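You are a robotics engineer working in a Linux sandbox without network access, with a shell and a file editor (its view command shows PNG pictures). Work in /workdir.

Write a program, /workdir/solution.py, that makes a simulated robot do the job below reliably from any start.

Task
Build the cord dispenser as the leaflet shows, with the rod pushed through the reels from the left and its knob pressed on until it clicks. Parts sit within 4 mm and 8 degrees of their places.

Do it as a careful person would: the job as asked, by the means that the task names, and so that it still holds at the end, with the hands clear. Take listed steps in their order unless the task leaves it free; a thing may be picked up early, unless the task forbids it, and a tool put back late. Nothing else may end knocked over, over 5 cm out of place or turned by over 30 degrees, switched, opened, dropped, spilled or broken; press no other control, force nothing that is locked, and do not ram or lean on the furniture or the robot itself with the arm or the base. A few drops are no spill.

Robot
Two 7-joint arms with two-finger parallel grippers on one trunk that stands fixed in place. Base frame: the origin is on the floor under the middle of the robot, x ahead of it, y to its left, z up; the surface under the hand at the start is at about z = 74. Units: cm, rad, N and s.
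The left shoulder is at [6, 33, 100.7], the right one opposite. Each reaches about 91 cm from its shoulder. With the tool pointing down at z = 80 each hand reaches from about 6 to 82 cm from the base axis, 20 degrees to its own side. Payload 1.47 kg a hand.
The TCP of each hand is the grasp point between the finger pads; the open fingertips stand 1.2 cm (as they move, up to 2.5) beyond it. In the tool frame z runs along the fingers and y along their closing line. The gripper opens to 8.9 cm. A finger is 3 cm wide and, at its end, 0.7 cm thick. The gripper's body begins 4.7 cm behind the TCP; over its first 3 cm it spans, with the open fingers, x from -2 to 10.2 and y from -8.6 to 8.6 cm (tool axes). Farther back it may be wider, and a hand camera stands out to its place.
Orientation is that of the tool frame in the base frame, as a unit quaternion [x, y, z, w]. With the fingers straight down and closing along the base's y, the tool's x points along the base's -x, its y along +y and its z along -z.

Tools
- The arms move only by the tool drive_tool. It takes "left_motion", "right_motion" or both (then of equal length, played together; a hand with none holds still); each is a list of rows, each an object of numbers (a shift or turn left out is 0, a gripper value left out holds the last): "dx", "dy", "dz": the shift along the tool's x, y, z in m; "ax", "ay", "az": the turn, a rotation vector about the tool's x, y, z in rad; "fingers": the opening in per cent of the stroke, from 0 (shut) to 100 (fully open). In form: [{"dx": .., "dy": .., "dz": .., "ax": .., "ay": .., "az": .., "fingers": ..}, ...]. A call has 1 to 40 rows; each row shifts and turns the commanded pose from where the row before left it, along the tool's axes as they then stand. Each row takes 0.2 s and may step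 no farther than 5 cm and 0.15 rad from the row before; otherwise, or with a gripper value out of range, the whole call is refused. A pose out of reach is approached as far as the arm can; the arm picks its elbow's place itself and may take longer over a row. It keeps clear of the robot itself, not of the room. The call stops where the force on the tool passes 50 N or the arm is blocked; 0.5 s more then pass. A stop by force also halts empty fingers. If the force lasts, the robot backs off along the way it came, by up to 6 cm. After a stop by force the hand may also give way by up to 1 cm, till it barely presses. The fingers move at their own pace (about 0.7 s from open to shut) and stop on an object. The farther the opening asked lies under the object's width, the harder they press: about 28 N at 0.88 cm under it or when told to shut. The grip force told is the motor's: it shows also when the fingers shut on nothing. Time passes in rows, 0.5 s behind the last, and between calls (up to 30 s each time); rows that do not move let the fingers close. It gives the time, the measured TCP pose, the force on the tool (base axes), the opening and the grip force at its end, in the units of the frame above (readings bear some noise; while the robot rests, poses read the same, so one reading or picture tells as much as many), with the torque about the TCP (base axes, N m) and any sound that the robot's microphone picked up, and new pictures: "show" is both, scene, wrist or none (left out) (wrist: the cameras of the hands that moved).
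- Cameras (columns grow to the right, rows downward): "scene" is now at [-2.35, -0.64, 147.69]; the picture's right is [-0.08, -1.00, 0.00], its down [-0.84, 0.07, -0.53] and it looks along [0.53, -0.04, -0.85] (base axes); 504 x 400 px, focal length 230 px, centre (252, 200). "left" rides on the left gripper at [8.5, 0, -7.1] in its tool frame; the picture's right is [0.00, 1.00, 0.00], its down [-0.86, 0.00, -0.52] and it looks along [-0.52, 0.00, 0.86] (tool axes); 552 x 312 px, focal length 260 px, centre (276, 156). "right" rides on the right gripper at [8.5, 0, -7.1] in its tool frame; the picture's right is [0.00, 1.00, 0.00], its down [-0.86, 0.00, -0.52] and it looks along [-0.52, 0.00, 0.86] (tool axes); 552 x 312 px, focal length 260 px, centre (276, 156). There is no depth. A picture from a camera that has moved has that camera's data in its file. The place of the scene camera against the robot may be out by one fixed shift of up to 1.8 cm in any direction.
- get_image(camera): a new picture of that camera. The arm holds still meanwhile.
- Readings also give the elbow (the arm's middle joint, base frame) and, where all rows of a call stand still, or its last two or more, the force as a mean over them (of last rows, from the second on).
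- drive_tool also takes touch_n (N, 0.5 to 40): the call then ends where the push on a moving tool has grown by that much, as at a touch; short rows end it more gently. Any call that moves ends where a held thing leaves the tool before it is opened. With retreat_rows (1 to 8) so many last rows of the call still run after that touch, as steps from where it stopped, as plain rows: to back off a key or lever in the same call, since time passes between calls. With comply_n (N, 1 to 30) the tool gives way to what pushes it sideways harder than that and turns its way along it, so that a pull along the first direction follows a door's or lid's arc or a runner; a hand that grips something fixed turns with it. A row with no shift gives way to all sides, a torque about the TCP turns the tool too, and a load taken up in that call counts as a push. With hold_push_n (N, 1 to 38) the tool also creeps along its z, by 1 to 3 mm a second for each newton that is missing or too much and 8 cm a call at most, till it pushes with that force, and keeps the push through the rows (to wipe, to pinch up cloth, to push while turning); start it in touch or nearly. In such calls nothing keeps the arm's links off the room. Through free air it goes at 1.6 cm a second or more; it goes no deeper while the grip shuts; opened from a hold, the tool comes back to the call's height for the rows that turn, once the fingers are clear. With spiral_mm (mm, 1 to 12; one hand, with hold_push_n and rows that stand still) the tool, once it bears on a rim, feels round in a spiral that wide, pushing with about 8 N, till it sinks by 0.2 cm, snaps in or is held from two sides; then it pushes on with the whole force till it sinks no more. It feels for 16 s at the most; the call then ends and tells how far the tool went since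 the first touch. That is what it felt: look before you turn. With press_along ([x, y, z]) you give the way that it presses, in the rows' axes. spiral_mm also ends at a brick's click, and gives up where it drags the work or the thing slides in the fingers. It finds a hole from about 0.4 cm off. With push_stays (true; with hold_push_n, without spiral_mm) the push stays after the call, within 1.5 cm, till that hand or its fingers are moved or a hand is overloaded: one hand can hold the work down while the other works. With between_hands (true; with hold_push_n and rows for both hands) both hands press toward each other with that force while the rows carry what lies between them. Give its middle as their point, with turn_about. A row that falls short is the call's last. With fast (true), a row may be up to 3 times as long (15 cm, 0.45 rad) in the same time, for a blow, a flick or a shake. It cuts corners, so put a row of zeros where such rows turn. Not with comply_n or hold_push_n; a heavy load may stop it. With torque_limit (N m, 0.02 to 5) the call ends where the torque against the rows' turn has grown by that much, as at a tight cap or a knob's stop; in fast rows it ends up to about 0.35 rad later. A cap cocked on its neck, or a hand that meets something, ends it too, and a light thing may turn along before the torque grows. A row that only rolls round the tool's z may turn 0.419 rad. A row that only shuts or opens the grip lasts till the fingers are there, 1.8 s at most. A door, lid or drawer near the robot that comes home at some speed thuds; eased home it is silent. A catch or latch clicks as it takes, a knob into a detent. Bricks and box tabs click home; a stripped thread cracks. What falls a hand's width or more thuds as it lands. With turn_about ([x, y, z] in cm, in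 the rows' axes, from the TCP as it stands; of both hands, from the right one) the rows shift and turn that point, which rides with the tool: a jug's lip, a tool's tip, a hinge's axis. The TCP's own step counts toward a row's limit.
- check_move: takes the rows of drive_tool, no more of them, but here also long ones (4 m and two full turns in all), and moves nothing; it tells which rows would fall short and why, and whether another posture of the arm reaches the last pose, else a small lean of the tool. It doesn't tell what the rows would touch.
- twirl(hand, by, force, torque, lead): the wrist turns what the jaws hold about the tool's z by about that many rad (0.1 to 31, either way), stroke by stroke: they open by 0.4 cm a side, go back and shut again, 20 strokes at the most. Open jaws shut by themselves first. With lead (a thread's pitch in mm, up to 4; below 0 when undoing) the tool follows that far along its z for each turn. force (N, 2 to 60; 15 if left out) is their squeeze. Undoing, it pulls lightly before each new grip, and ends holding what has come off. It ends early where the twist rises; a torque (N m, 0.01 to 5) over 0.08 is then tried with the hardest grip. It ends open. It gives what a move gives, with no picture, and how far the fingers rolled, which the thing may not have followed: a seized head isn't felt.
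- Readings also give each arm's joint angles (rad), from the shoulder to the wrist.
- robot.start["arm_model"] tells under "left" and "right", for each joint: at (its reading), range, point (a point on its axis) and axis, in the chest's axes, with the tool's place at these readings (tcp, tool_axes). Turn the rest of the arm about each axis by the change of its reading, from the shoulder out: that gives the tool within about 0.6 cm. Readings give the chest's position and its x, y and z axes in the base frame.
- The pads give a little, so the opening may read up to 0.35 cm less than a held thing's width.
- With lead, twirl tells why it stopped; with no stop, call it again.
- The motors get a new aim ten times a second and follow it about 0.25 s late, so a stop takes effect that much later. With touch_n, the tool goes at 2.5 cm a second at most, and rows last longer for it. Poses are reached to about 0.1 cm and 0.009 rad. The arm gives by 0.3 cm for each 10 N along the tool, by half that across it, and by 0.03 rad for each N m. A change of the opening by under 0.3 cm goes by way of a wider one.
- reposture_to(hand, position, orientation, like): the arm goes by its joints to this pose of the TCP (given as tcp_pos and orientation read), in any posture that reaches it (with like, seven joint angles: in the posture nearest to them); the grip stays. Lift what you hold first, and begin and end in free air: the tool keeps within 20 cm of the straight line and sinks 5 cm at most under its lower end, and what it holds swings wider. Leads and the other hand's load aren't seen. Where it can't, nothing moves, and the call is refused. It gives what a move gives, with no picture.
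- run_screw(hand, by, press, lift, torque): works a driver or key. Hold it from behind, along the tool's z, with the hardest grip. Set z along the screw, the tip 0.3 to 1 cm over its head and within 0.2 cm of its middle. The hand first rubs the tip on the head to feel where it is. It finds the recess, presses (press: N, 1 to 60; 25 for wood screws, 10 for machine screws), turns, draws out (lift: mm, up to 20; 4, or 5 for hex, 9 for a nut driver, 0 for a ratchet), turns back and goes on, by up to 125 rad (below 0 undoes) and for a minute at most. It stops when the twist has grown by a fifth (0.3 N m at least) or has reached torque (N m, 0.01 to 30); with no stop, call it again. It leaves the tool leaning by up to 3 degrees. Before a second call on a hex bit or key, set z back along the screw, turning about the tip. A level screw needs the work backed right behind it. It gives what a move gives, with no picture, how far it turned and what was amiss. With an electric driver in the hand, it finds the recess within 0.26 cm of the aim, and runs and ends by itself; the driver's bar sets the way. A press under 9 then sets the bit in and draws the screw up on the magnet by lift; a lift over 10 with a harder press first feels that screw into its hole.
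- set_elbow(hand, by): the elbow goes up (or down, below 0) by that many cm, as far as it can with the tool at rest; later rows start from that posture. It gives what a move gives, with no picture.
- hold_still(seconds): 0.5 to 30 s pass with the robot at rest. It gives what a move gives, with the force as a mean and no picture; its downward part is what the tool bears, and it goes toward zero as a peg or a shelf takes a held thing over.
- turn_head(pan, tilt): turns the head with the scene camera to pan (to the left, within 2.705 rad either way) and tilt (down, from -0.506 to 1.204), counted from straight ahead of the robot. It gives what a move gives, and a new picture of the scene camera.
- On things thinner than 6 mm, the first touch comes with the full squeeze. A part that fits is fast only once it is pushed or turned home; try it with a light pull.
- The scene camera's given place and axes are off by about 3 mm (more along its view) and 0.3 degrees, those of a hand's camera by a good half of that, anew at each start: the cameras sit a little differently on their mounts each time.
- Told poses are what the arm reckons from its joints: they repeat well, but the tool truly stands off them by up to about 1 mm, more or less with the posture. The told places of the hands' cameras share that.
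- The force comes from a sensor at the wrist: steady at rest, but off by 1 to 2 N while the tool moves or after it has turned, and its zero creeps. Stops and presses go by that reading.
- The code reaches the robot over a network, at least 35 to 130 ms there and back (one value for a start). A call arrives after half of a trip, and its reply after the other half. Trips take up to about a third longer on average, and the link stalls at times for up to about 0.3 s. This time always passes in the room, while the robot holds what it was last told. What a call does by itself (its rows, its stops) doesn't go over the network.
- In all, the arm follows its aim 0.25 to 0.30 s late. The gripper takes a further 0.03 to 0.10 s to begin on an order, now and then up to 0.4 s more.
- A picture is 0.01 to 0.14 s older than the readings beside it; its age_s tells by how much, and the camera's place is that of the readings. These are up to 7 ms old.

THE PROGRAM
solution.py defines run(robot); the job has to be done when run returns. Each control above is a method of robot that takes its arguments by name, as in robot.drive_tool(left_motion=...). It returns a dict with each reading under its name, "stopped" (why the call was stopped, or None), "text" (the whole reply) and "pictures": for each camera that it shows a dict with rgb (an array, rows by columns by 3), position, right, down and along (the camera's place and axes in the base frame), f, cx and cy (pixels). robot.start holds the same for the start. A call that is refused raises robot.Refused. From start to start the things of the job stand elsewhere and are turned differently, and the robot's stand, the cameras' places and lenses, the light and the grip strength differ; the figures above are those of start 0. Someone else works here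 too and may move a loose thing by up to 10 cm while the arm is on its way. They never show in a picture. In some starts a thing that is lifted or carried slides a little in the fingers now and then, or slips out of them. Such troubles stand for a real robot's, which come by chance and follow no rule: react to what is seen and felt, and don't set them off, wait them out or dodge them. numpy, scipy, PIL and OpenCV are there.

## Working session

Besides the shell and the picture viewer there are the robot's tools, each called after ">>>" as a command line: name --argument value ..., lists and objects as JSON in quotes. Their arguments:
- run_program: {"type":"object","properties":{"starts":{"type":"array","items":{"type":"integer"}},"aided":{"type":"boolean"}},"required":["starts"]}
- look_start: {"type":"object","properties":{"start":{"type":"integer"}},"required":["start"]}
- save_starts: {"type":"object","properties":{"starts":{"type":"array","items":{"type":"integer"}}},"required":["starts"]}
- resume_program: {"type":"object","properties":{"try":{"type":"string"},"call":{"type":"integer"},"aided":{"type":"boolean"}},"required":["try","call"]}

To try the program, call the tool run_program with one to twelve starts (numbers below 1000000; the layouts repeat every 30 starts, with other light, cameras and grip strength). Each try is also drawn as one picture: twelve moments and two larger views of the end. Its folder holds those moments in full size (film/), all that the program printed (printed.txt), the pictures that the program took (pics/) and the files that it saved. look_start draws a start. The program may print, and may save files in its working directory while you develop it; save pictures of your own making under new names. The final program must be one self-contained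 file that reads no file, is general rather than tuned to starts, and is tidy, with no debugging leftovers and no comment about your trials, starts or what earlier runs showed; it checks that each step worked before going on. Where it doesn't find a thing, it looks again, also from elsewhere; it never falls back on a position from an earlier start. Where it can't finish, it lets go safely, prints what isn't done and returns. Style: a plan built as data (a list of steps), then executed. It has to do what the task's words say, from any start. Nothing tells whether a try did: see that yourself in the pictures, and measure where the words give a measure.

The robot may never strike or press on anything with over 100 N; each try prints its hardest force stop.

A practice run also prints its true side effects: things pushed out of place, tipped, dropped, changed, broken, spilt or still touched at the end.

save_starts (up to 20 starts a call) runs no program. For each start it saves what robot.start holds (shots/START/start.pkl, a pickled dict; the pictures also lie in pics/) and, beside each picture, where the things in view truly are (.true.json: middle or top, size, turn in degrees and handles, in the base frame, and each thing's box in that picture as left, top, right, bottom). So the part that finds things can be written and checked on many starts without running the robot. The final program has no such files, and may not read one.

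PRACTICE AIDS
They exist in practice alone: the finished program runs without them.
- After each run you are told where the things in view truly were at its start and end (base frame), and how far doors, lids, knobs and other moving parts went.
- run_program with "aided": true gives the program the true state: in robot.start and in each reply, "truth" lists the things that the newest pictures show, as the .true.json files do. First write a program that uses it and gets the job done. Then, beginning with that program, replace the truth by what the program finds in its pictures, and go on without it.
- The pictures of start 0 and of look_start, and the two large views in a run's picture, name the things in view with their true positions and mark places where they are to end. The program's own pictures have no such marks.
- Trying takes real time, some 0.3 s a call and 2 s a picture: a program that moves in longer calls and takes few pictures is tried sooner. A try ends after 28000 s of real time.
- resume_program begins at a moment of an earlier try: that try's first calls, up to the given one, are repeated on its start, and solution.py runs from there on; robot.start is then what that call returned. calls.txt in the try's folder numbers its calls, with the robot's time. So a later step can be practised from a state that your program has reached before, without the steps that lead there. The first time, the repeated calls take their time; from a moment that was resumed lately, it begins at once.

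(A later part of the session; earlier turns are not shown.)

>>> run_program --starts '[0,1,3,19,26,29,36,37,39,43,63,64]' --aided true

```text
start 0: the program ran to its end; ended at 510 s after 310 calls; force stops 0; side effects: none; picture: runs/032_start0/film.png
truly, at the start (base frame, cm): dispenser base middle [53.6, -3.4, 77.1], turned 90.0 degrees; divider middle [42.1, 25.4, 76.6], turned -93.0 degrees; divider middle [41.7, 18.4, 76.6], turned -93.0 degrees; red cord reel middle [34.4, -35.7, 75.5], turned -68.0 degrees; yellow cord reel middle [44.5, -20.8, 75.5], turned -84.0 degrees; blue cord reel middle [37.7, -11.2, 75.5], turned -90.0 degrees; reel rod middle [48.0, 22.7, 76.7], turned -3.0 degrees; cord comb middle [30.4, 0.9, 75.5], turned 109.0 degrees; rod knob middle [55.9, -22.0, 75.1], turned -111.0 degrees; parts rest middle [44.2, 21.8, 75.4], turned -93.0 degrees; yellow sample case middle [45.0, -42.5, 74.8], turned -6.0 degrees; green sample case middle [57.0, -49.5, 74.8], turned 5.0 degrees; leaflet middle [78.2, 2.7, 87.3], turned -84.0 degrees
truly, at the end (base frame, cm): dispenser base middle [53.7, -3.7, 77.1], turned -90.0 degrees; divider middle [54.9, -1.6, 77.4], turned -91.0 degrees; divider middle [54.8, -5.9, 77.4], turned -91.0 degrees; red cord reel middle [54.9, 0.3, 78.7], turned 0.0 degrees; yellow cord reel middle [54.9, -4.0, 78.7], turned 179.0 degrees; blue cord reel middle [54.8, -8.1, 78.7], turned 0.0 degrees; reel rod middle [54.9, -3.4, 78.9], turned 0.0 degrees; cord comb middle [49.5, -3.7, 77.1], turned 89.0 degrees; rod knob middle [54.8, -11.9, 78.9], turned 180.0 degrees; parts rest middle [44.2, 21.8, 75.4], turned -93.0 degrees; yellow sample case middle [45.0, -42.5, 74.8], turned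 -6.0 degrees; brown mailer left inner wall middle [43.7, -53.6, 74.1], turned to 0.0 degrees (shut 90.0, open 0.0); brown mailer left wall top middle [43.7, -57.0, 74.1], turned to 0.0 degrees (shut 90.0, open 0.0); green sample case middle [57.0, -49.5, 74.8], turned 5.0 degrees; brown mailer left outer wall middle [43.7, -60.5, 74.1], turned to -0.0 degrees (shut 90.0, open 0.0); brown mailer left front ear middle [35.3, -61.6, 74.1], turned to -0.0 degrees (shut 90.0, open 0.0)
truly, parts that move: brown mailer left inner wall turns from 90 (shut) to 0 (open) degrees: 0 at the start, 0 to 0 on the way, 0 at the end; brown mailer left wall top turns from 90 (shut) to 0 (open) degrees: 0 at the start, 0 to 0 on the way, 0 at the end; brown mailer left outer wall turns from 90 (shut) to 0 (open) degrees: -0 at the start, -0 to -0 on the way, -0 at the end; brown mailer left front ear turns from 90 (shut) to 0 (open) degrees: -0 at the start, -0 to -0 on the way, -0 at the end; brown mailer left back ear turns from 90 (shut) to 0 (open) degrees: 0 at the start, 0 to 0 on the way, 0 at the end
calls 310 views 95 real 705 cpu 42

start 1: the program ran to its end; ended at 515 s after 301 calls; force stops 0; side effects: none; picture: runs/032_start1/film.png
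truly, at the start (base frame, cm): dispenser base middle [52.8, 0.4, 77.1], turned -48.0 degrees; divider middle [44.9, 29.1, 76.6], turned -129.0 degrees; divider middle [40.5, 23.6, 76.6], turned -129.0 degrees; red cord reel middle [37.9, -18.6, 75.5], turned 32.0 degrees; yellow cord reel middle [62.8, -17.0, 75.5], turned -77.0 degrees; blue cord reel middle [53.4, -18.5, 75.5], turned 63.0 degrees; reel rod middle [48.1, 23.5, 76.7], turned -39.0 degrees; cord comb middle [32.7, -1.7, 75.5], turned -79.0 degrees; rod knob middle [63.6, -24.4, 75.1], turned 42.0 degrees; parts rest middle [44.5, 24.9, 75.4], turned -129.0 degrees; yellow sample case middle [50.0, -42.5, 74.8], turned -6.0 degrees
truly, at the end (base frame, cm): dispenser base middle [52.8, 0.0, 77.1], turned -90.0 degrees; divider middle [53.9, 2.1, 77.4], turned -90.0 degrees; divider middle [53.9, -2.2, 77.4], turned -90.0 degrees; red cord reel middle [53.9, 4.0, 78.7], turned 0.0 degrees; yellow cord reel middle [53.9, -0.3, 78.7], turned 0.0 degrees; blue cord reel middle [53.9, -4.5, 78.7], turned 0.0 degrees; reel rod middle [53.9, 0.3, 78.9], turned 0.0 degrees; cord comb middle [48.6, 0.0, 77.1], turned -90.0 degrees; rod knob middle [54.0, -8.2, 78.9], turned 0.0 degrees; parts rest middle [44.4, 25.0, 75.4], turned -129.0 degrees; yellow sample case middle [50.0, -42.5, 74.8], turned -6.0 degrees; brown mailer left inner wall middle [48.7, -53.6, 74.1], turned to 0.0 degrees (shut 90.0, open 0.0); brown mailer left wall top middle [48.7, -57.0, 74.1], turned to 0.0 degrees (shut 90.0, open 0.0); brown mailer left front ear middle [40.3, -61.6, 74.1], turned to -0.0 degrees (shut 90.0, open 0.0); green sample case middle [62.0, -49.5, 74.8], turned 5.0 degrees; brown mailer left outer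 wall middle [48.7, -60.5, 74.1], turned to -0.0 degrees (shut 90.0, open 0.0)
truly, parts that move: brown mailer left inner wall turns from 90 (shut) to 0 (open) degrees: 0 at the start, 0 to 0 on the way, 0 at the end; brown mailer left wall top turns from 90 (shut) to 0 (open) degrees: 0 at the start, 0 to 0 on the way, 0 at the end; brown mailer left outer wall turns from 90 (shut) to 0 (open) degrees: -0 at the start, -0 to -0 on the way, -0 at the end; brown mailer left front ear turns from 90 (shut) to 0 (open) degrees: -0 at the start, -0 to -0 on the way, -0 at the end; brown mailer left back ear turns from 90 (shut) to 0 (open) degrees: 0 at the start, 0 to 0 on the way, 0 at the end
calls 301 views 91 real 680 cpu 41

start 3: the program ran to its end; ended at 1818 s after 855 calls; force stops 0; side effects: rod knob on the floor; picture: runs/032_start3/film.png
truly, at the start (base frame, cm): dispenser base middle [44.2, -3.2, 77.1], turned -92.0 degrees; divider middle [39.1, 23.6, 76.6], turned -88.0 degrees; divider middle [39.3, 16.6, 76.6], turned -88.0 degrees; red cord reel middle [39.4, -28.5, 75.5], turned 61.0 degrees; yellow cord reel middle [57.9, -18.4, 75.5], turned 24.0 degrees; blue cord reel middle [36.1, -18.0, 75.5], turned 56.0 degrees; reel rod middle [45.1, 21.4, 76.7], turned 2.0 degrees; cord comb middle [30.6, 20.3, 75.5], turned -95.0 degrees; rod knob middle [50.1, -20.1, 75.1], turned -11.0 degrees; parts rest middle [41.4, 20.1, 75.4], turned -88.0 degrees; yellow sample case middle [45.0, -37.5, 74.8], turned -6.0 degrees; leaflet middle [75.9, 6.9, 87.3], turned -87.0 degrees; green sample case middle [57.0, -44.5, 74.8], turned 5.0 degrees; brown mailer left inner wall middle [43.7, -48.6, 74.1], turned to 0.0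 degrees (shut 90.0, open 0.0); brown mailer left wall top middle [43.7, -52.0, 74.1], turned to 0.0 degrees (shut 90.0, open 0.0)
truly, at the end (base frame, cm): dispenser base middle [44.7, -3.0, 77.1], turned -93.0 degrees; divider middle [45.9, -0.9, 77.4], turned -93.0 degrees; divider middle [45.7, -5.2, 77.4], turned -93.0 degrees; red cord reel middle [46.0, 1.0, 78.7], turned -3.0 degrees; yellow cord reel middle [45.8, -3.3, 78.7], turned -3.0 degrees; blue cord reel middle [45.6, -7.5, 78.7], turned -2.0 degrees; reel rod middle [45.8, -2.7, 78.9], turned -3.0 degrees; cord comb middle [30.6, 20.3, 75.5], turned -95.0 degrees; parts rest middle [41.4, 20.2, 75.4], turned -88.0 degrees; leaflet middle [75.9, 6.9, 87.3], turned -87.0 degrees
truly, parts that move: brown mailer left inner wall turns from 90 (shut) to 0 (open) degrees: 0 at the start, 0 to 0 on the way, 0 at the end; brown mailer left wall top turns from 90 (shut) to 0 (open) degrees: 0 at the start, 0 to 0 on the way, 0 at the end; brown mailer left outer wall turns from 90 (shut) to 0 (open) degrees: -0 at the start, -0 to -0 on the way, -0 at the end; brown mailer left front ear turns from 90 (shut) to 0 (open) degrees: -0 at the start, -0 to -0 on the way, -0 at the end; brown mailer left back ear turns from 90 (shut) to 0 (open) degrees: 0 at the start, 0 to 0 on the way, 0 at the end
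Trouble on the way to 'first divider in its slot': a part slipped out of the fingers.
Trouble on the way to 'knob on the rod': a part slipped out of the fingers.
Trouble on the way to 'knob on the rod': there is no way to take hold of the knob.
Trouble on the way to 'knob on the rod': there is no way to take hold of the knob.
Trouble on the way to 'knob on the rod': there is no way to take hold of the knob.
Trouble on the way to 'knob on the rod': there is no way to take hold of the knob.
Trouble on the way to 'knob on the rod': there is no way to take hold of the knob.
Trouble on the way to 'knob on the rod': the left hand met something on its way.
Trouble on the way to 'knob on the rod': the knob is not between the fingers.
Trouble on the way to 'knob on the rod': the knob is not where it was.
Not done: knob on the rod; knob pressed on until it clicks; comb on its pins; hands clear
calls 855 views 250 real 1936 cpu 334

start 19: the program ran to its end; ended at 539 s after 323 calls; force stops 0; side effects: none; picture: runs/032_start19/film.png
truly, at the start (base frame, cm): dispenser base middle [44.6, -8.1, 77.1], turned -166.0 degrees; divider middle [47.4, 24.6, 76.6], turned -121.0 degrees; divider middle [43.7, 18.7, 76.6], turned -121.0 degrees; red cord reel middle [33.8, -33.6, 75.5], turned -65.0 degrees; yellow cord reel middle [45.6, -26.0, 75.5], turned 49.0 degrees; blue cord reel middle [25.9, -10.1, 75.5], turned 82.0 degrees; reel rod middle [51.3, 19.5, 76.7], turned -31.0 degrees; cord comb middle [33.4, 4.9, 75.5], turned -16.0 degrees; rod knob middle [54.0, -24.5, 75.1], turned -128.0 degrees; yellow sample case middle [40.0, -42.5, 74.8], turned -6.0 degrees; green sample case middle [52.0, -49.5, 74.8], turned 5.0 degrees; leaflet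 middle [69.8, -11.0, 87.3], turned -92.0 degrees; parts rest middle [47.5, 20.5, 75.4], turned -121.0 degrees; brown mailer left inner wall middle [38.7, -53.6, 74.1], turned to 0.0 degrees (shut 90.0, open 0.0); brown mailer left wall top middle [38.7, -57.0, 74.1], turned to 0.0 degrees (shut 90.0, open 0.0); brown mailer left back ear middle [47.1, -61.6, 74.1], turned to 0.0 degrees (shut 90.0, open 0.0)
truly, at the end (base frame, cm): dispenser base middle [44.2, -10.9, 77.1], turned -91.0 degrees; divider middle [45.4, -8.9, 77.4], turned -91.0 degrees; divider middle [45.3, -13.1, 77.4], turned -91.0 degrees; red cord reel middle [45.4, -7.0, 78.7], turned -1.0 degrees; yellow cord reel middle [45.4, -11.2, 78.7], turned -1.0 degrees; blue cord reel middle [45.2, -15.4, 78.7], turned -1.0 degrees; reel rod middle [45.4, -10.7, 78.9], turned -1.0 degrees; cord comb middle [40.0, -10.8, 77.1], turned 89.0 degrees; rod knob middle [45.2, -19.2, 78.9], turned -1.0 degrees; parts rest middle [47.4, 20.5, 75.4], turned -122.0 degrees; yellow sample case middle [40.0, -42.5, 74.8], turned -6.0 degrees; brown mailer left inner wall middle [38.7, -53.6, 74.1], turned to 0.0 degrees (shut 90.0, open 0.0); green sample case middle [52.0, -49.5, 74.8], turned 5.0 degrees; brown mailer left wall top middle [38.7, -57.0, 74.1], turned to 0.0 degrees (shut 90.0, open 0.0); brown mailer left outer wall middle [38.7, -60.5, 74.1], turned to -0.0 degrees (shut 90.0, open 0.0); brown mailer left front ear middle [30.2, -61.6, 74.1], turned to -0.0 degrees (shut 90.0, open 0.0)
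truly, parts that move: brown mailer left inner wall turns from 90 (shut) to 0 (open) degrees: 0 at the start, 0 to 0 on the way, 0 at the end; brown mailer left wall top turns from 90 (shut) to 0 (open) degrees: 0 at the start, 0 to 0 on the way, 0 at the end; brown mailer left back ear turns from 90 (shut) to 0 (open) degrees: 0 at the start, 0 to 0 on the way, 0 at the end; brown mailer tuck flap turns from 90 (shut) to 0 (open) degrees: -0 at the start, -0 to -0 on the way, -0 at the end; brown mailer left outer wall turns from 90 (shut) to 0 (open) degrees: -0 at the start, -0 to -0 on the way, -0 at the end; brown mailer left front ear turns from 90 (shut) to 0 (open) degrees: -0 at the start, -0 to -0 on the way, -0 at the end; brown mailer left lid wing turns from 90 (shut) to 0 (open) degrees: 0 at the start, 0 to 0 on the way, 0 at the end; brown mailer front wall turns from 90 (shut) to 0 (open) degrees: 0 at the start, 0 to 0 on the way, 0 at the end
Trouble on the way to 'base standing with its pins toward the robot': a part slipped out of the fingers.
calls 323 views 97 real 735 cpu 43

start 26: the program ran to its end; ended at 525 s after 295 calls; force stops 0; side effects: none; picture: runs/032_start26/film.png
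truly, at the start (base frame, cm): dispenser base middle [48.0, -2.6, 77.1], turned -13.0 degrees; divider middle [38.1, 25.7, 76.6], turned -113.0 degrees; divider middle [35.3, 19.3, 76.6], turned -113.0 degrees; red cord reel middle [43.2, -34.8, 75.5], turned 6.0 degrees; yellow cord reel middle [47.8, -16.7, 75.5], turned -154.0 degrees; blue cord reel middle [31.4, -15.7, 75.5], turned -133.0 degrees; reel rod middle [42.7, 21.2, 76.7], turned -23.0 degrees; cord comb middle [28.3, 4.4, 75.5], turned 141.0 degrees; rod knob middle [55.8, -15.6, 75.1], turned 91.0 degrees; parts rest middle [38.8, 21.6, 75.4], turned -113.0 degrees; yellow sample case middle [40.0, -42.5, 74.8], turned -6.0 degrees; leaflet middle [71.8, -2.7, 87.3], turned -98.0 degrees; green sample case middle [52.0, -49.5, 74.8], turned 5.0 degrees
truly, at the end (base frame, cm): dispenser base middle [48.1, -0.6, 77.1], turned -91.0 degrees; divider middle [49.3, 1.5, 77.4], turned -91.0 degrees; divider middle [49.2, -2.8, 77.4], turned -91.0 degrees; red cord reel middle [49.3, 3.4, 78.7], turned -1.0 degrees; yellow cord reel middle [49.3, -0.9, 78.7], turned 179.0 degrees; blue cord reel middle [49.2, -5.1, 78.7], turned 179.0 degrees; reel rod middle [49.3, -0.3, 78.9], turned -1.0 degrees; cord comb middle [43.9, -0.5, 77.1], turned -91.0 degrees; rod knob middle [49.1, -8.8, 78.9], turned -1.0 degrees; parts rest middle [38.8, 21.6, 75.4], turned -113.0 degrees; yellow sample case middle [40.0, -42.5, 74.8], turned -6.0 degrees; brown mailer left inner wall middle [38.7, -53.6, 74.1], turned to 0.0 degrees (shut 90.0, open 0.0); brown mailer left wall top middle [38.7, -57.0, 74.1], turned to 0.0 degrees (shut 90.0, open 0.0); brown mailer left outer wall middle [38.7, -60.5, 74.1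], turned to -0.0 degrees (shut 90.0, open 0.0); leaflet middle [71.8, -2.7, 87.3], turned -98.0 degrees; brown mailer left front ear middle [30.3, -61.6, 74.1], turned to -0.0 degrees (shut 90.0, open 0.0)
truly, parts that move: brown mailer left inner wall turns from 90 (shut) to 0 (open) degrees: 0 at the start, 0 to 0 on the way, 0 at the end; brown mailer left wall top turns from 90 (shut) to 0 (open) degrees: 0 at the start, 0 to 0 on the way, 0 at the end; brown mailer left outer wall turns from 90 (shut) to 0 (open) degrees: -0 at the start, -0 to -0 on the way, -0 at the end; brown mailer left back ear turns from 90 (shut) to 0 (open) degrees: 0 at the start, 0 to 0 on the way, 0 at the end; brown mailer left front ear turns from 90 (shut) to 0 (open) degrees: -0 at the start, -0 to -0 on the way, -0 at the end
calls 295 views 89 real 695 cpu 48

start 29: the program ran to its end; ended at 490 s after 286 calls; force stops 0; side effects: none; picture: runs/032_start29/film.png
truly, at the start (base frame, cm): dispenser base middle [45.2, -0.5, 77.1], turned -90.0 degrees; divider middle [33.6, 27.1, 76.6], turned -100.0 degrees; divider middle [32.4, 20.2, 76.6], turned -100.0 degrees; red cord reel middle [46.8, -32.8, 75.5], turned 161.0 degrees; yellow cord reel middle [51.2, -15.9, 75.5], turned -108.0 degrees; blue cord reel middle [31.9, -23.8, 75.5], turned 114.0 degrees; reel rod middle [39.1, 23.7, 76.7], turned -10.0 degrees; cord comb middle [29.2, -9.6, 75.5], turned -67.0 degrees; rod knob middle [43.7, -18.2, 75.1], turned -49.0 degrees; parts rest middle [35.2, 23.3, 75.4], turned -100.0 degrees; leaflet middle [73.1, 4.5, 87.3], turned -98.0 degrees; yellow sample case middle [40.0, -42.5, 74.8], turned -6.0 degrees
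truly, at the end (base frame, cm): dispenser base middle [45.3, -0.6, 77.1], turned -90.0 degrees; divider middle [46.4, 1.5, 77.4], turned -90.0 degrees; divider middle [46.4, -2.8, 77.4], turned -90.0 degrees; red cord reel middle [46.4, 3.4, 78.7], turned -180.0 degrees; yellow cord reel middle [46.4, -0.9, 78.7], turned 0.0 degrees; blue cord reel middle [46.4, -5.1, 78.7], turned 0.0 degrees; reel rod middle [46.4, -0.3, 78.9], turned 0.0 degrees; cord comb middle [41.0, -0.6, 77.1], turned -90.0 degrees; rod knob middle [46.4, -8.8, 78.9], turned 0.0 degrees; parts rest middle [35.1, 23.3, 75.4], turned -100.0 degrees; yellow sample case middle [40.0, -42.5, 74.8], turned -6.0 degrees; brown mailer left inner wall middle [38.7, -53.6, 74.1], turned to 0.0 degrees (shut 90.0, open 0.0); green sample case middle [52.0, -49.5, 74.8], turned 5.0 degrees; brown mailer left wall top middle [38.7, -57.0, 74.1], turned to 0.0 degrees (shut 90.0, open 0.0); leaflet middle [73.1, 4.5, 87.3], turned -98.0 degrees; brown mailer left outer wall middle [38.7, -60.5, 74.1], turned to -0.0 degrees (shut 90.0, open 0.0)
truly, parts that move: brown mailer left inner wall turns from 90 (shut) to 0 (open) degrees: 0 at the start, 0 to 0 on the way, 0 at the end; brown mailer left wall top turns from 90 (shut) to 0 (open) degrees: 0 at the start, 0 to 0 on the way, 0 at the end; brown mailer left outer wall turns from 90 (shut) to 0 (open) degrees: -0 at the start, -0 to -0 on the way, -0 at the end; brown mailer left back ear turns from 90 (shut) to 0 (open) degrees: 0 at the start, 0 to 0 on the way, 0 at the end; brown mailer left lid wing turns from 90 (shut) to 0 (open) degrees: 0 at the start, 0 to 0 on the way, 0 at the end
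calls 286 views 89 real 666 cpu 48

start 36: the program ran to its end; ended at 520 s after 310 calls; force stops 0; side effects: none; picture: runs/032_start36/film.png
truly, at the start (base frame, cm): dispenser base middle [46.8, 12.8, 77.1], turned -69.0 degrees; divider middle [41.6, 38.5, 76.6], turned -121.0 degrees; divider middle [38.0, 32.5, 76.6], turned -121.0 degrees; red cord reel middle [29.3, -14.3, 75.5], turned 87.0 degrees; yellow cord reel middle [51.4, -7.9, 75.5], turned -122.0 degrees; blue cord reel middle [37.0, -8.5, 75.5], turned -83.0 degrees; reel rod middle [45.5, 33.4, 76.7], turned -31.0 degrees; cord comb middle [32.7, 4.6, 75.5], turned 80.0 degrees; rod knob middle [51.7, -18.8, 75.1], turned 9.0 degrees; parts rest middle [41.7, 34.4, 75.4], turned -121.0 degrees; leaflet middle [70.6, 16.3, 87.3], turned -90.0 degrees; yellow sample case middle [40.0, -32.5, 74.8], turned -6.0 degrees
truly, at the end (base frame, cm): dispenser base middle [46.7, 12.4, 77.1], turned -91.0 degrees; divider middle [47.9, 14.5, 77.4], turned -91.0 degrees; divider middle [47.9, 10.2, 77.4], turned -91.0 degrees; red cord reel middle [47.9, 16.4, 78.7], turned -1.0 degrees; yellow cord reel middle [47.9, 12.1, 78.7], turned 179.0 degrees; blue cord reel middle [47.8, 7.9, 78.7], turned 179.0 degrees; reel rod middle [47.9, 12.7, 78.9], turned -1.0 degrees; cord comb middle [42.5, 12.4, 77.1], turned 89.0 degrees; rod knob middle [47.8, 4.2, 78.9], turned -1.0 degrees; yellow sample case middle [40.0, -32.5, 74.8], turned -6.0 degrees; parts rest middle [41.7, 34.4, 75.4], turned -121.0 degrees; brown mailer left inner wall middle [38.7, -43.6, 74.1], turned to 0.0 degrees (shut 90.0, open 0.0); brown mailer left wall top middle [38.7, -47.0, 74.1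], turned to 0.0 degrees (shut 90.0, open 0.0); green sample case middle [52.0, -39.5, 74.8], turned 5.0 degrees; leaflet middle [70.6, 16.3, 87.3], turned -90.0 degrees; brown mailer left outer wall middle [38.7, -50.5, 74.1], turned to -0.0 degrees (shut 90.0, open 0.0)
truly, parts that move: brown mailer left inner wall turns from 90 (shut) to 0 (open) degrees: 0 at the start, 0 to 0 on the way, 0 at the end; brown mailer left wall top turns from 90 (shut) to 0 (open) degrees: 0 at the start, 0 to 0 on the way, 0 at the end; brown mailer left outer wall turns from 90 (shut) to 0 (open) degrees: -0 at the start, -0 to -0 on the way, -0 at the end; brown mailer left front ear turns from 90 (shut) to 0 (open) degrees: -0 at the start, -0 to -0 on the way, -0 at the end; brown mailer left back ear turns from 90 (shut) to 0 (open) degrees: 0 at the start, 0 to 0 on the way, 0 at the end
calls 310 views 99 real 742 cpu 49

start 37: the program ran to its end; ended at 537 s after 308 calls; force stops 0; side effects: none; picture: runs/032_start37/film.png
truly, at the start (base frame, cm): dispenser base middle [50.9, 0.7, 77.1], turned -160.0 degrees; divider middle [52.1, 26.8, 76.6], turned -73.0 degrees; divider middle [54.2, 20.1, 76.6], turned -73.0 degrees; red cord reel middle [36.9, -35.1, 75.5], turned -53.0 degrees; yellow cord reel middle [59.8, -16.7, 75.5], turned -85.0 degrees; blue cord reel middle [40.5, -18.0, 75.5], turned -132.0 degrees; reel rod middle [58.5, 26.3, 76.7], turned 17.0 degrees; cord comb middle [39.2, 18.6, 75.5], turned -72.0 degrees; rod knob middle [52.8, -16.3, 75.1], turned -106.0 degrees; parts rest middle [55.3, 24.1, 75.4], turned -73.0 degrees; yellow sample case middle [50.0, -42.5, 74.8], turned -6.0 degrees; leaflet middle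 [79.5, -9.4, 87.3], turned -76.0 degrees
truly, at the end (base frame, cm): dispenser base middle [51.1, 0.6, 77.1], turned -91.0 degrees; divider middle [52.2, 2.7, 77.4], turned -91.0 degrees; divider middle [52.1, -1.6, 77.4], turned -91.0 degrees; red cord reel middle [52.3, 4.6, 78.7], turned -1.0 degrees; yellow cord reel middle [52.2, 0.3, 78.7], turned 179.0 degrees; blue cord reel middle [52.2, -3.8, 78.7], turned 179.0 degrees; reel rod middle [52.2, 0.9, 78.9], turned -1.0 degrees; cord comb middle [46.8, 0.6, 77.1], turned -90.0 degrees; rod knob middle [52.1, -7.6, 78.9], turned 179.0 degrees; parts rest middle [55.1, 24.1, 75.4], turned -73.0 degrees; yellow sample case middle [50.0, -42.5, 74.8], turned -6.0 degrees; brown mailer left inner wall middle [48.7, -53.6, 74.1], turned to 0.0 degrees (shut 90.0, open 0.0); brown mailer left front ear middle [40.3, -61.6, 74.1], turned to -0.0 degrees (shut 90.0, open 0.0); brown mailer left outer wall middle [48.7, -60.5, 74.1], turned to -0.0 degrees (shut 90.0, open 0.0); brown mailer left back ear middle [57.1, -61.6, 74.1], turned to 0.0 degrees (shut 90.0, open 0.0)
truly, parts that move: brown mailer left inner wall turns from 90 (shut) to 0 (open) degrees: 0 at the start, 0 to 0 on the way, 0 at the end; brown mailer left front ear turns from 90 (shut) to 0 (open) degrees: -0 at the start, -0 to -0 on the way, -0 at the end; brown mailer left outer wall turns from 90 (shut) to 0 (open) degrees: -0 at the start, -0 to -0 on the way, -0 at the end; brown mailer left back ear turns from 90 (shut) to 0 (open) degrees: 0 at the start, 0 to 0 on the way, 0 at the end; brown mailer left wall top turns from 90 (shut) to 0 (open) degrees: 0 at the start, 0 to 0 on the way, 0 at the end
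calls 308 views 97 real 762 cpu 56

start 39: the program ran to its end; ended at 507 s after 303 calls; force stops 0; side effects: none; picture: runs/032_start39/film.png
truly, at the start (base frame, cm): dispenser base middle [54.3, 3.9, 77.1], turned 5.0 degrees; divider middle [56.0, 28.5, 76.6], turned -74.0 degrees; divider middle [57.9, 21.7, 76.6], turned -74.0 degrees; red cord reel middle [46.6, -12.1, 75.5], turned 149.0 degrees; yellow cord reel middle [62.9, -18.7, 75.5], turned -86.0 degrees; blue cord reel middle [37.2, -10.7, 75.5], turned 41.0 degrees; reel rod middle [62.4, 27.8, 76.7], turned 15.0 degrees; cord comb middle [42.7, 18.3, 75.5], turned 88.0 degrees; rod knob middle [54.5, -25.8, 75.1], turned 78.0 degrees; parts rest middle [59.1, 25.7, 75.4], turned -74.0 degrees; yellow sample case middle [50.0, -42.5, 74.8], turned -6.0 degrees; leaflet middle [81.1, 2.9, 87.3], turned -98.0 degrees
truly, at the end (base frame, cm): dispenser base middle [54.2, 3.6, 77.1], turned -91.0 degrees; divider middle [55.5, 5.7, 77.4], turned -91.0 degrees; divider middle [55.4, 1.4, 77.4], turned -91.0 degrees; red cord reel middle [55.5, 7.6, 78.7], turned 179.0 degrees; yellow cord reel middle [55.4, 3.3, 78.7], turned 179.0 degrees; blue cord reel middle [55.3, -0.9, 78.7], turned -1.0 degrees; reel rod middle [55.4, 3.9, 78.9], turned -1.0 degrees; cord comb middle [50.0, 3.7, 77.1], turned 89.0 degrees; rod knob middle [55.3, -4.6, 78.9], turned 179.0 degrees; parts rest middle [59.1, 25.7, 75.4], turned -75.0 degrees; yellow sample case middle [50.0, -42.5, 74.8], turned -6.0 degrees; brown mailer left inner wall middle [48.7, -53.6, 74.1], turned to 0.0 degrees (shut 90.0, open 0.0); brown mailer left wall top middle [48.7, -57.0, 74.1], turned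 to 0.0 degrees (shut 90.0, open 0.0); brown mailer left front ear middle [40.3, -61.6, 74.1], turned to -0.0 degrees (shut 90.0, open 0.0); brown mailer left outer wall middle [48.7, -60.5, 74.1], turned to -0.0 degrees (shut 90.0, open 0.0); leaflet middle [81.1, 2.9, 87.3], turned -98.0 degrees
truly, parts that move: brown mailer left inner wall turns from 90 (shut) to 0 (open) degrees: 0 at the start, 0 to 0 on the way, 0 at the end; brown mailer left wall top turns from 90 (shut) to 0 (open) degrees: 0 at the start, 0 to 0 on the way, 0 at the end; brown mailer left outer wall turns from 90 (shut) to 0 (open) degrees: -0 at the start, -0 to -0 on the way, -0 at the end; brown mailer left back ear turns from 90 (shut) to 0 (open) degrees: 0 at the start, 0 to 0 on the way, 0 at the end; brown mailer left front ear turns from 90 (shut) to 0 (open) degrees: -0 at the start, -0 to -0 on the way, -0 at the end
calls 303 views 93 real 741 cpu 54

start 43: the program ran to its end; ended at 595 s after 349 calls; force stops 0; side effects: none; picture: runs/032_start43/film.png
truly, at the start (base frame, cm): dispenser base middle [59.9, -2.9, 77.1], turned -79.0 degrees; divider middle [40.5, 27.8, 76.6], turned -85.0 degrees; divider middle [41.1, 20.8, 76.6], turned -85.0 degrees; red cord reel middle [51.0, -33.6, 75.5], turned -66.0 degrees; yellow cord reel middle [60.0, -18.0, 75.5], turned -136.0 degrees; blue cord reel middle [39.6, -11.9, 75.5], turned -54.0 degrees; reel rod middle [46.7, 25.9, 76.7], turned 5.0 degrees; cord comb middle [49.1, 7.6, 75.5], turned 83.0 degrees; rod knob middle [68.5, -26.0, 75.1], turned -87.0 degrees; parts rest middle [43.0, 24.5, 75.4], turned -85.0 degrees
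truly, at the end (base frame, cm): dispenser base middle [59.8, -3.2, 77.1], turned -102.0 degrees; divider middle [61.4, -1.3, 77.4], turned -102.0 degrees; divider middle [60.5, -5.5, 77.4], turned -102.0 degrees; red cord reel middle [61.8, 0.5, 78.7], turned 168.0 degrees; yellow cord reel middle [60.9, -3.6, 78.7], turned 168.0 degrees; blue cord reel middle [60.0, -7.7, 78.7], turned -12.0 degrees; reel rod middle [61.0, -3.1, 78.9], turned -12.0 degrees; cord comb middle [55.6, -2.3, 77.1], turned 78.0 degrees; rod knob middle [59.2, -11.4, 78.9], turned 168.0 degrees; parts rest middle [42.9, 24.5, 75.4], turned -85.0 degrees; yellow sample case middle [50.0, -42.5, 74.8], turned -6.0 degrees; brown mailer left inner wall middle [48.7, -53.6, 74.1], turned to 0.0 degrees (shut 90.0, open 0.0); brown mailer left wall top middle [48.7, -57.0, 74.1], turned to 0.0 degrees (shut 90.0, open 0.0); brown mailer left front ear middle [40.3, -61.6, 74.1], turned to -0.0 degrees (shut 90.0, open 0.0); brown mailer left outer wall middle [48.7, -60.5, 74.1], turned to -0.0 degrees (shut 90.0, open 0.0); brown mailer left back ear middle [57.1, -61.6, 74.1], turned to 0.0 degrees (shut 90.0, open 0.0)
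truly, parts that move: brown mailer left inner wall turns from 90 (shut) to 0 (open) degrees: 0 at the start, 0 to 0 on the way, 0 at the end; brown mailer left wall top turns from 90 (shut) to 0 (open) degrees: 0 at the start, 0 to 0 on the way, 0 at the end; brown mailer left front ear turns from 90 (shut) to 0 (open) degrees: -0 at the start, -0 to -0 on the way, -0 at the end; brown mailer left outer wall turns from 90 (shut) to 0 (open) degrees: -0 at the start, -0 to -0 on the way, -0 at the end; brown mailer left back ear turns from 90 (shut) to 0 (open) degrees: 0 at the start, 0 to 0 on the way, 0 at the end; brown mailer left lid wing turns from 90 (shut) to 0 (open) degrees: 0 at the start, 0 to 0 on the way, 0 at the end
Trouble on the way to 'knob on the rod': a part slipped out of the fingers.
calls 349 views 105 real 802 cpu 58

start 63: the program ran to its end; ended at 474 s after 285 calls; force stops 0; side effects: none; picture: runs/032_start63/film.png
truly, at the start (base frame, cm): dispenser base middle [44.2, -3.2, 77.1], turned -92.0 degrees; divider middle [39.1, 23.6, 76.6], turned -88.0 degrees; divider middle [39.3, 16.6, 76.6], turned -88.0 degrees; red cord reel middle [39.4, -28.5, 75.5], turned 61.0 degrees; yellow cord reel middle [57.9, -18.4, 75.5], turned 24.0 degrees; blue cord reel middle [36.1, -18.0, 75.5], turned 56.0 degrees; reel rod middle [45.1, 21.4, 76.7], turned 2.0 degrees; cord comb middle [30.6, 20.3, 75.5], turned -95.0 degrees; rod knob middle [50.1, -20.1, 75.1], turned -11.0 degrees; parts rest middle [41.4, 20.1, 75.4], turned -88.0 degrees; yellow sample case middle [45.0, -37.5, 74.8], turned -6.0 degrees; green sample case middle [57.0, -44.5, 74.8], turned 5.0 degrees; brown mailer left inner wall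 middle [43.7, -48.6, 74.1], turned to 0.0 degrees (shut 90.0, open 0.0); leaflet middle [75.9, 6.9, 87.3], turned -87.0 degrees; brown mailer left wall top middle [43.7, -52.0, 74.1], turned to 0.0 degrees (shut 90.0, open 0.0)
truly, at the end (base frame, cm): dispenser base middle [44.2, -3.4, 77.1], turned -92.0 degrees; divider middle [45.5, -1.3, 77.4], turned -92.0 degrees; divider middle [45.3, -5.6, 77.4], turned -92.0 degrees; red cord reel middle [45.6, 0.6, 78.7], turned 178.0 degrees; yellow cord reel middle [45.4, -3.7, 78.7], turned 178.0 degrees; blue cord reel middle [45.2, -7.9, 78.7], turned -2.0 degrees; reel rod middle [45.4, -3.1, 78.9], turned -2.0 degrees; cord comb middle [40.0, -3.2, 77.1], turned -92.0 degrees; rod knob middle [45.1, -11.6, 78.9], turned -2.0 degrees; parts rest middle [41.4, 20.1, 75.4], turned -88.0 degrees; yellow sample case middle [45.0, -37.5, 74.8], turned -6.0 degrees; brown mailer left inner wall middle [43.7, -48.6, 74.1], turned to 0.0 degrees (shut 90.0, open 0.0); brown mailer left wall top middle [43.7, -52.0, 74.1], turned to 0.0 degrees (shut 90.0, open 0.0); green sample case middle [57.0, -44.5, 74.8], turned 5.0 degrees; brown mailer left outer wall middle [43.7, -55.5, 74.1], turned to -0.0 degrees (shut 90.0, open 0.0); brown mailer left front ear middle [35.3, -56.6, 74.1], turned to -0.0 degrees (shut 90.0, open 0.0)
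truly, parts that move: brown mailer left inner wall turns from 90 (shut) to 0 (open) degrees: 0 at the start, 0 to 0 on the way, 0 at the end; brown mailer left wall top turns from 90 (shut) to 0 (open) degrees: 0 at the start, 0 to 0 on the way, 0 at the end; brown mailer left outer wall turns from 90 (shut) to 0 (open) degrees: -0 at the start, -0 to -0 on the way, -0 at the end; brown mailer left front ear turns from 90 (shut) to 0 (open) degrees: -0 at the start, -0 to -0 on the way, -0 at the end; brown mailer left back ear turns from 90 (shut) to 0 (open) degrees: 0 at the start, 0 to 0 on the way, 0 at the end
calls 285 views 87 real 642 cpu 41

start 64: the program ran to its end; ended at 480 s after 284 calls; force stops 0; side effects: none; picture: runs/032_start64/film.png
truly, at the start (base frame, cm): dispenser base middle [46.8, 3.8, 77.1], turned -95.0 degrees; divider middle [41.2, 27.8, 76.6], turned -106.0 degrees; divider middle [39.2, 21.1, 76.6], turned -106.0 degrees; red cord reel middle [39.5, -28.8, 75.5], turned -100.0 degrees; yellow cord reel middle [51.3, -17.2, 75.5], turned -178.0 degrees; blue cord reel middle [41.5, -17.8, 75.5], turned 111.0 degrees; reel rod middle [46.2, 23.8, 76.7], turned -17.0 degrees; cord comb middle [33.9, -2.6, 75.5], turned 70.0 degrees; rod knob middle [53.9, -30.5, 75.1], turned 92.0 degrees; parts rest middle [42.3, 23.8, 75.4], turned -106.0 degrees; yellow sample case middle [40.0, -42.5, 74.8], turned -6.0 degrees; leaflet middle [69.1, -1.6, 87.3], turned -99.0 degrees; green sample case middle [52.0, -49.5, 74.8], turned 5.0 degrees; brown mailer left inner wall middle [38.7, -53.6, 74.1], turned to 0.0 degrees (shut 90.0, open 0.0)
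truly, at the end (base frame, cm): dispenser base middle [46.8, 3.6, 77.1], turned -95.0 degrees; divider middle [48.1, 5.6, 77.4], turned -95.0 degrees; divider middle [47.8, 1.3, 77.4], turned -95.0 degrees; red cord reel middle [48.2, 7.5, 78.7], turned 175.0 degrees; yellow cord reel middle [47.9, 3.2, 78.7], turned -5.0 degrees; blue cord reel middle [47.6, -0.9, 78.7], turned -5.0 degrees; reel rod middle [48.0, 3.8, 78.9], turned -5.0 degrees; cord comb middle [42.6, 3.9, 77.1], turned 86.0 degrees; rod knob middle [47.3, -4.7, 78.9], turned -5.0 degrees; parts rest middle [42.3, 23.8, 75.4], turned -106.0 degrees; yellow sample case middle [40.0, -42.5, 74.8], turned -6.0 degrees; brown mailer left inner wall middle [38.7, -53.6, 74.1], turned to 0.0 degrees (shut 90.0, open 0.0); brown mailer left wall top middle [38.7, -57.0, 74.1], turned to 0.0 degrees (shut 90.0, open 0.0); leaflet middle [69.1, -1.6, 87.3], turned -99.0 degrees; brown mailer left outer wall middle [38.7, -60.5, 74.1], turned to -0.0 degrees (shut 90.0, open 0.0); brown mailer left front ear middle [30.3, -61.6, 74.1], turned to -0.0 degrees (shut 90.0, open 0.0)
truly, parts that move: brown mailer left inner wall turns from 90 (shut) to 0 (open) degrees: 0 at the start, 0 to 0 on the way, 0 at the end; brown mailer left wall top turns from 90 (shut) to 0 (open) degrees: 0 at the start, 0 to 0 on the way, 0 at the end; brown mailer left outer wall turns from 90 (shut) to 0 (open) degrees: -0 at the start, -0 to -0 on the way, -0 at the end; brown mailer left back ear turns from 90 (shut) to 0 (open) degrees: 0 at the start, 0 to 0 on the way, 0 at the end; brown mailer left front ear turns from 90 (shut) to 0 (open) degrees: -0 at the start, -0 to -0 on the way, -0 at the end
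calls 284 views 85 real 669 cpu 41
```

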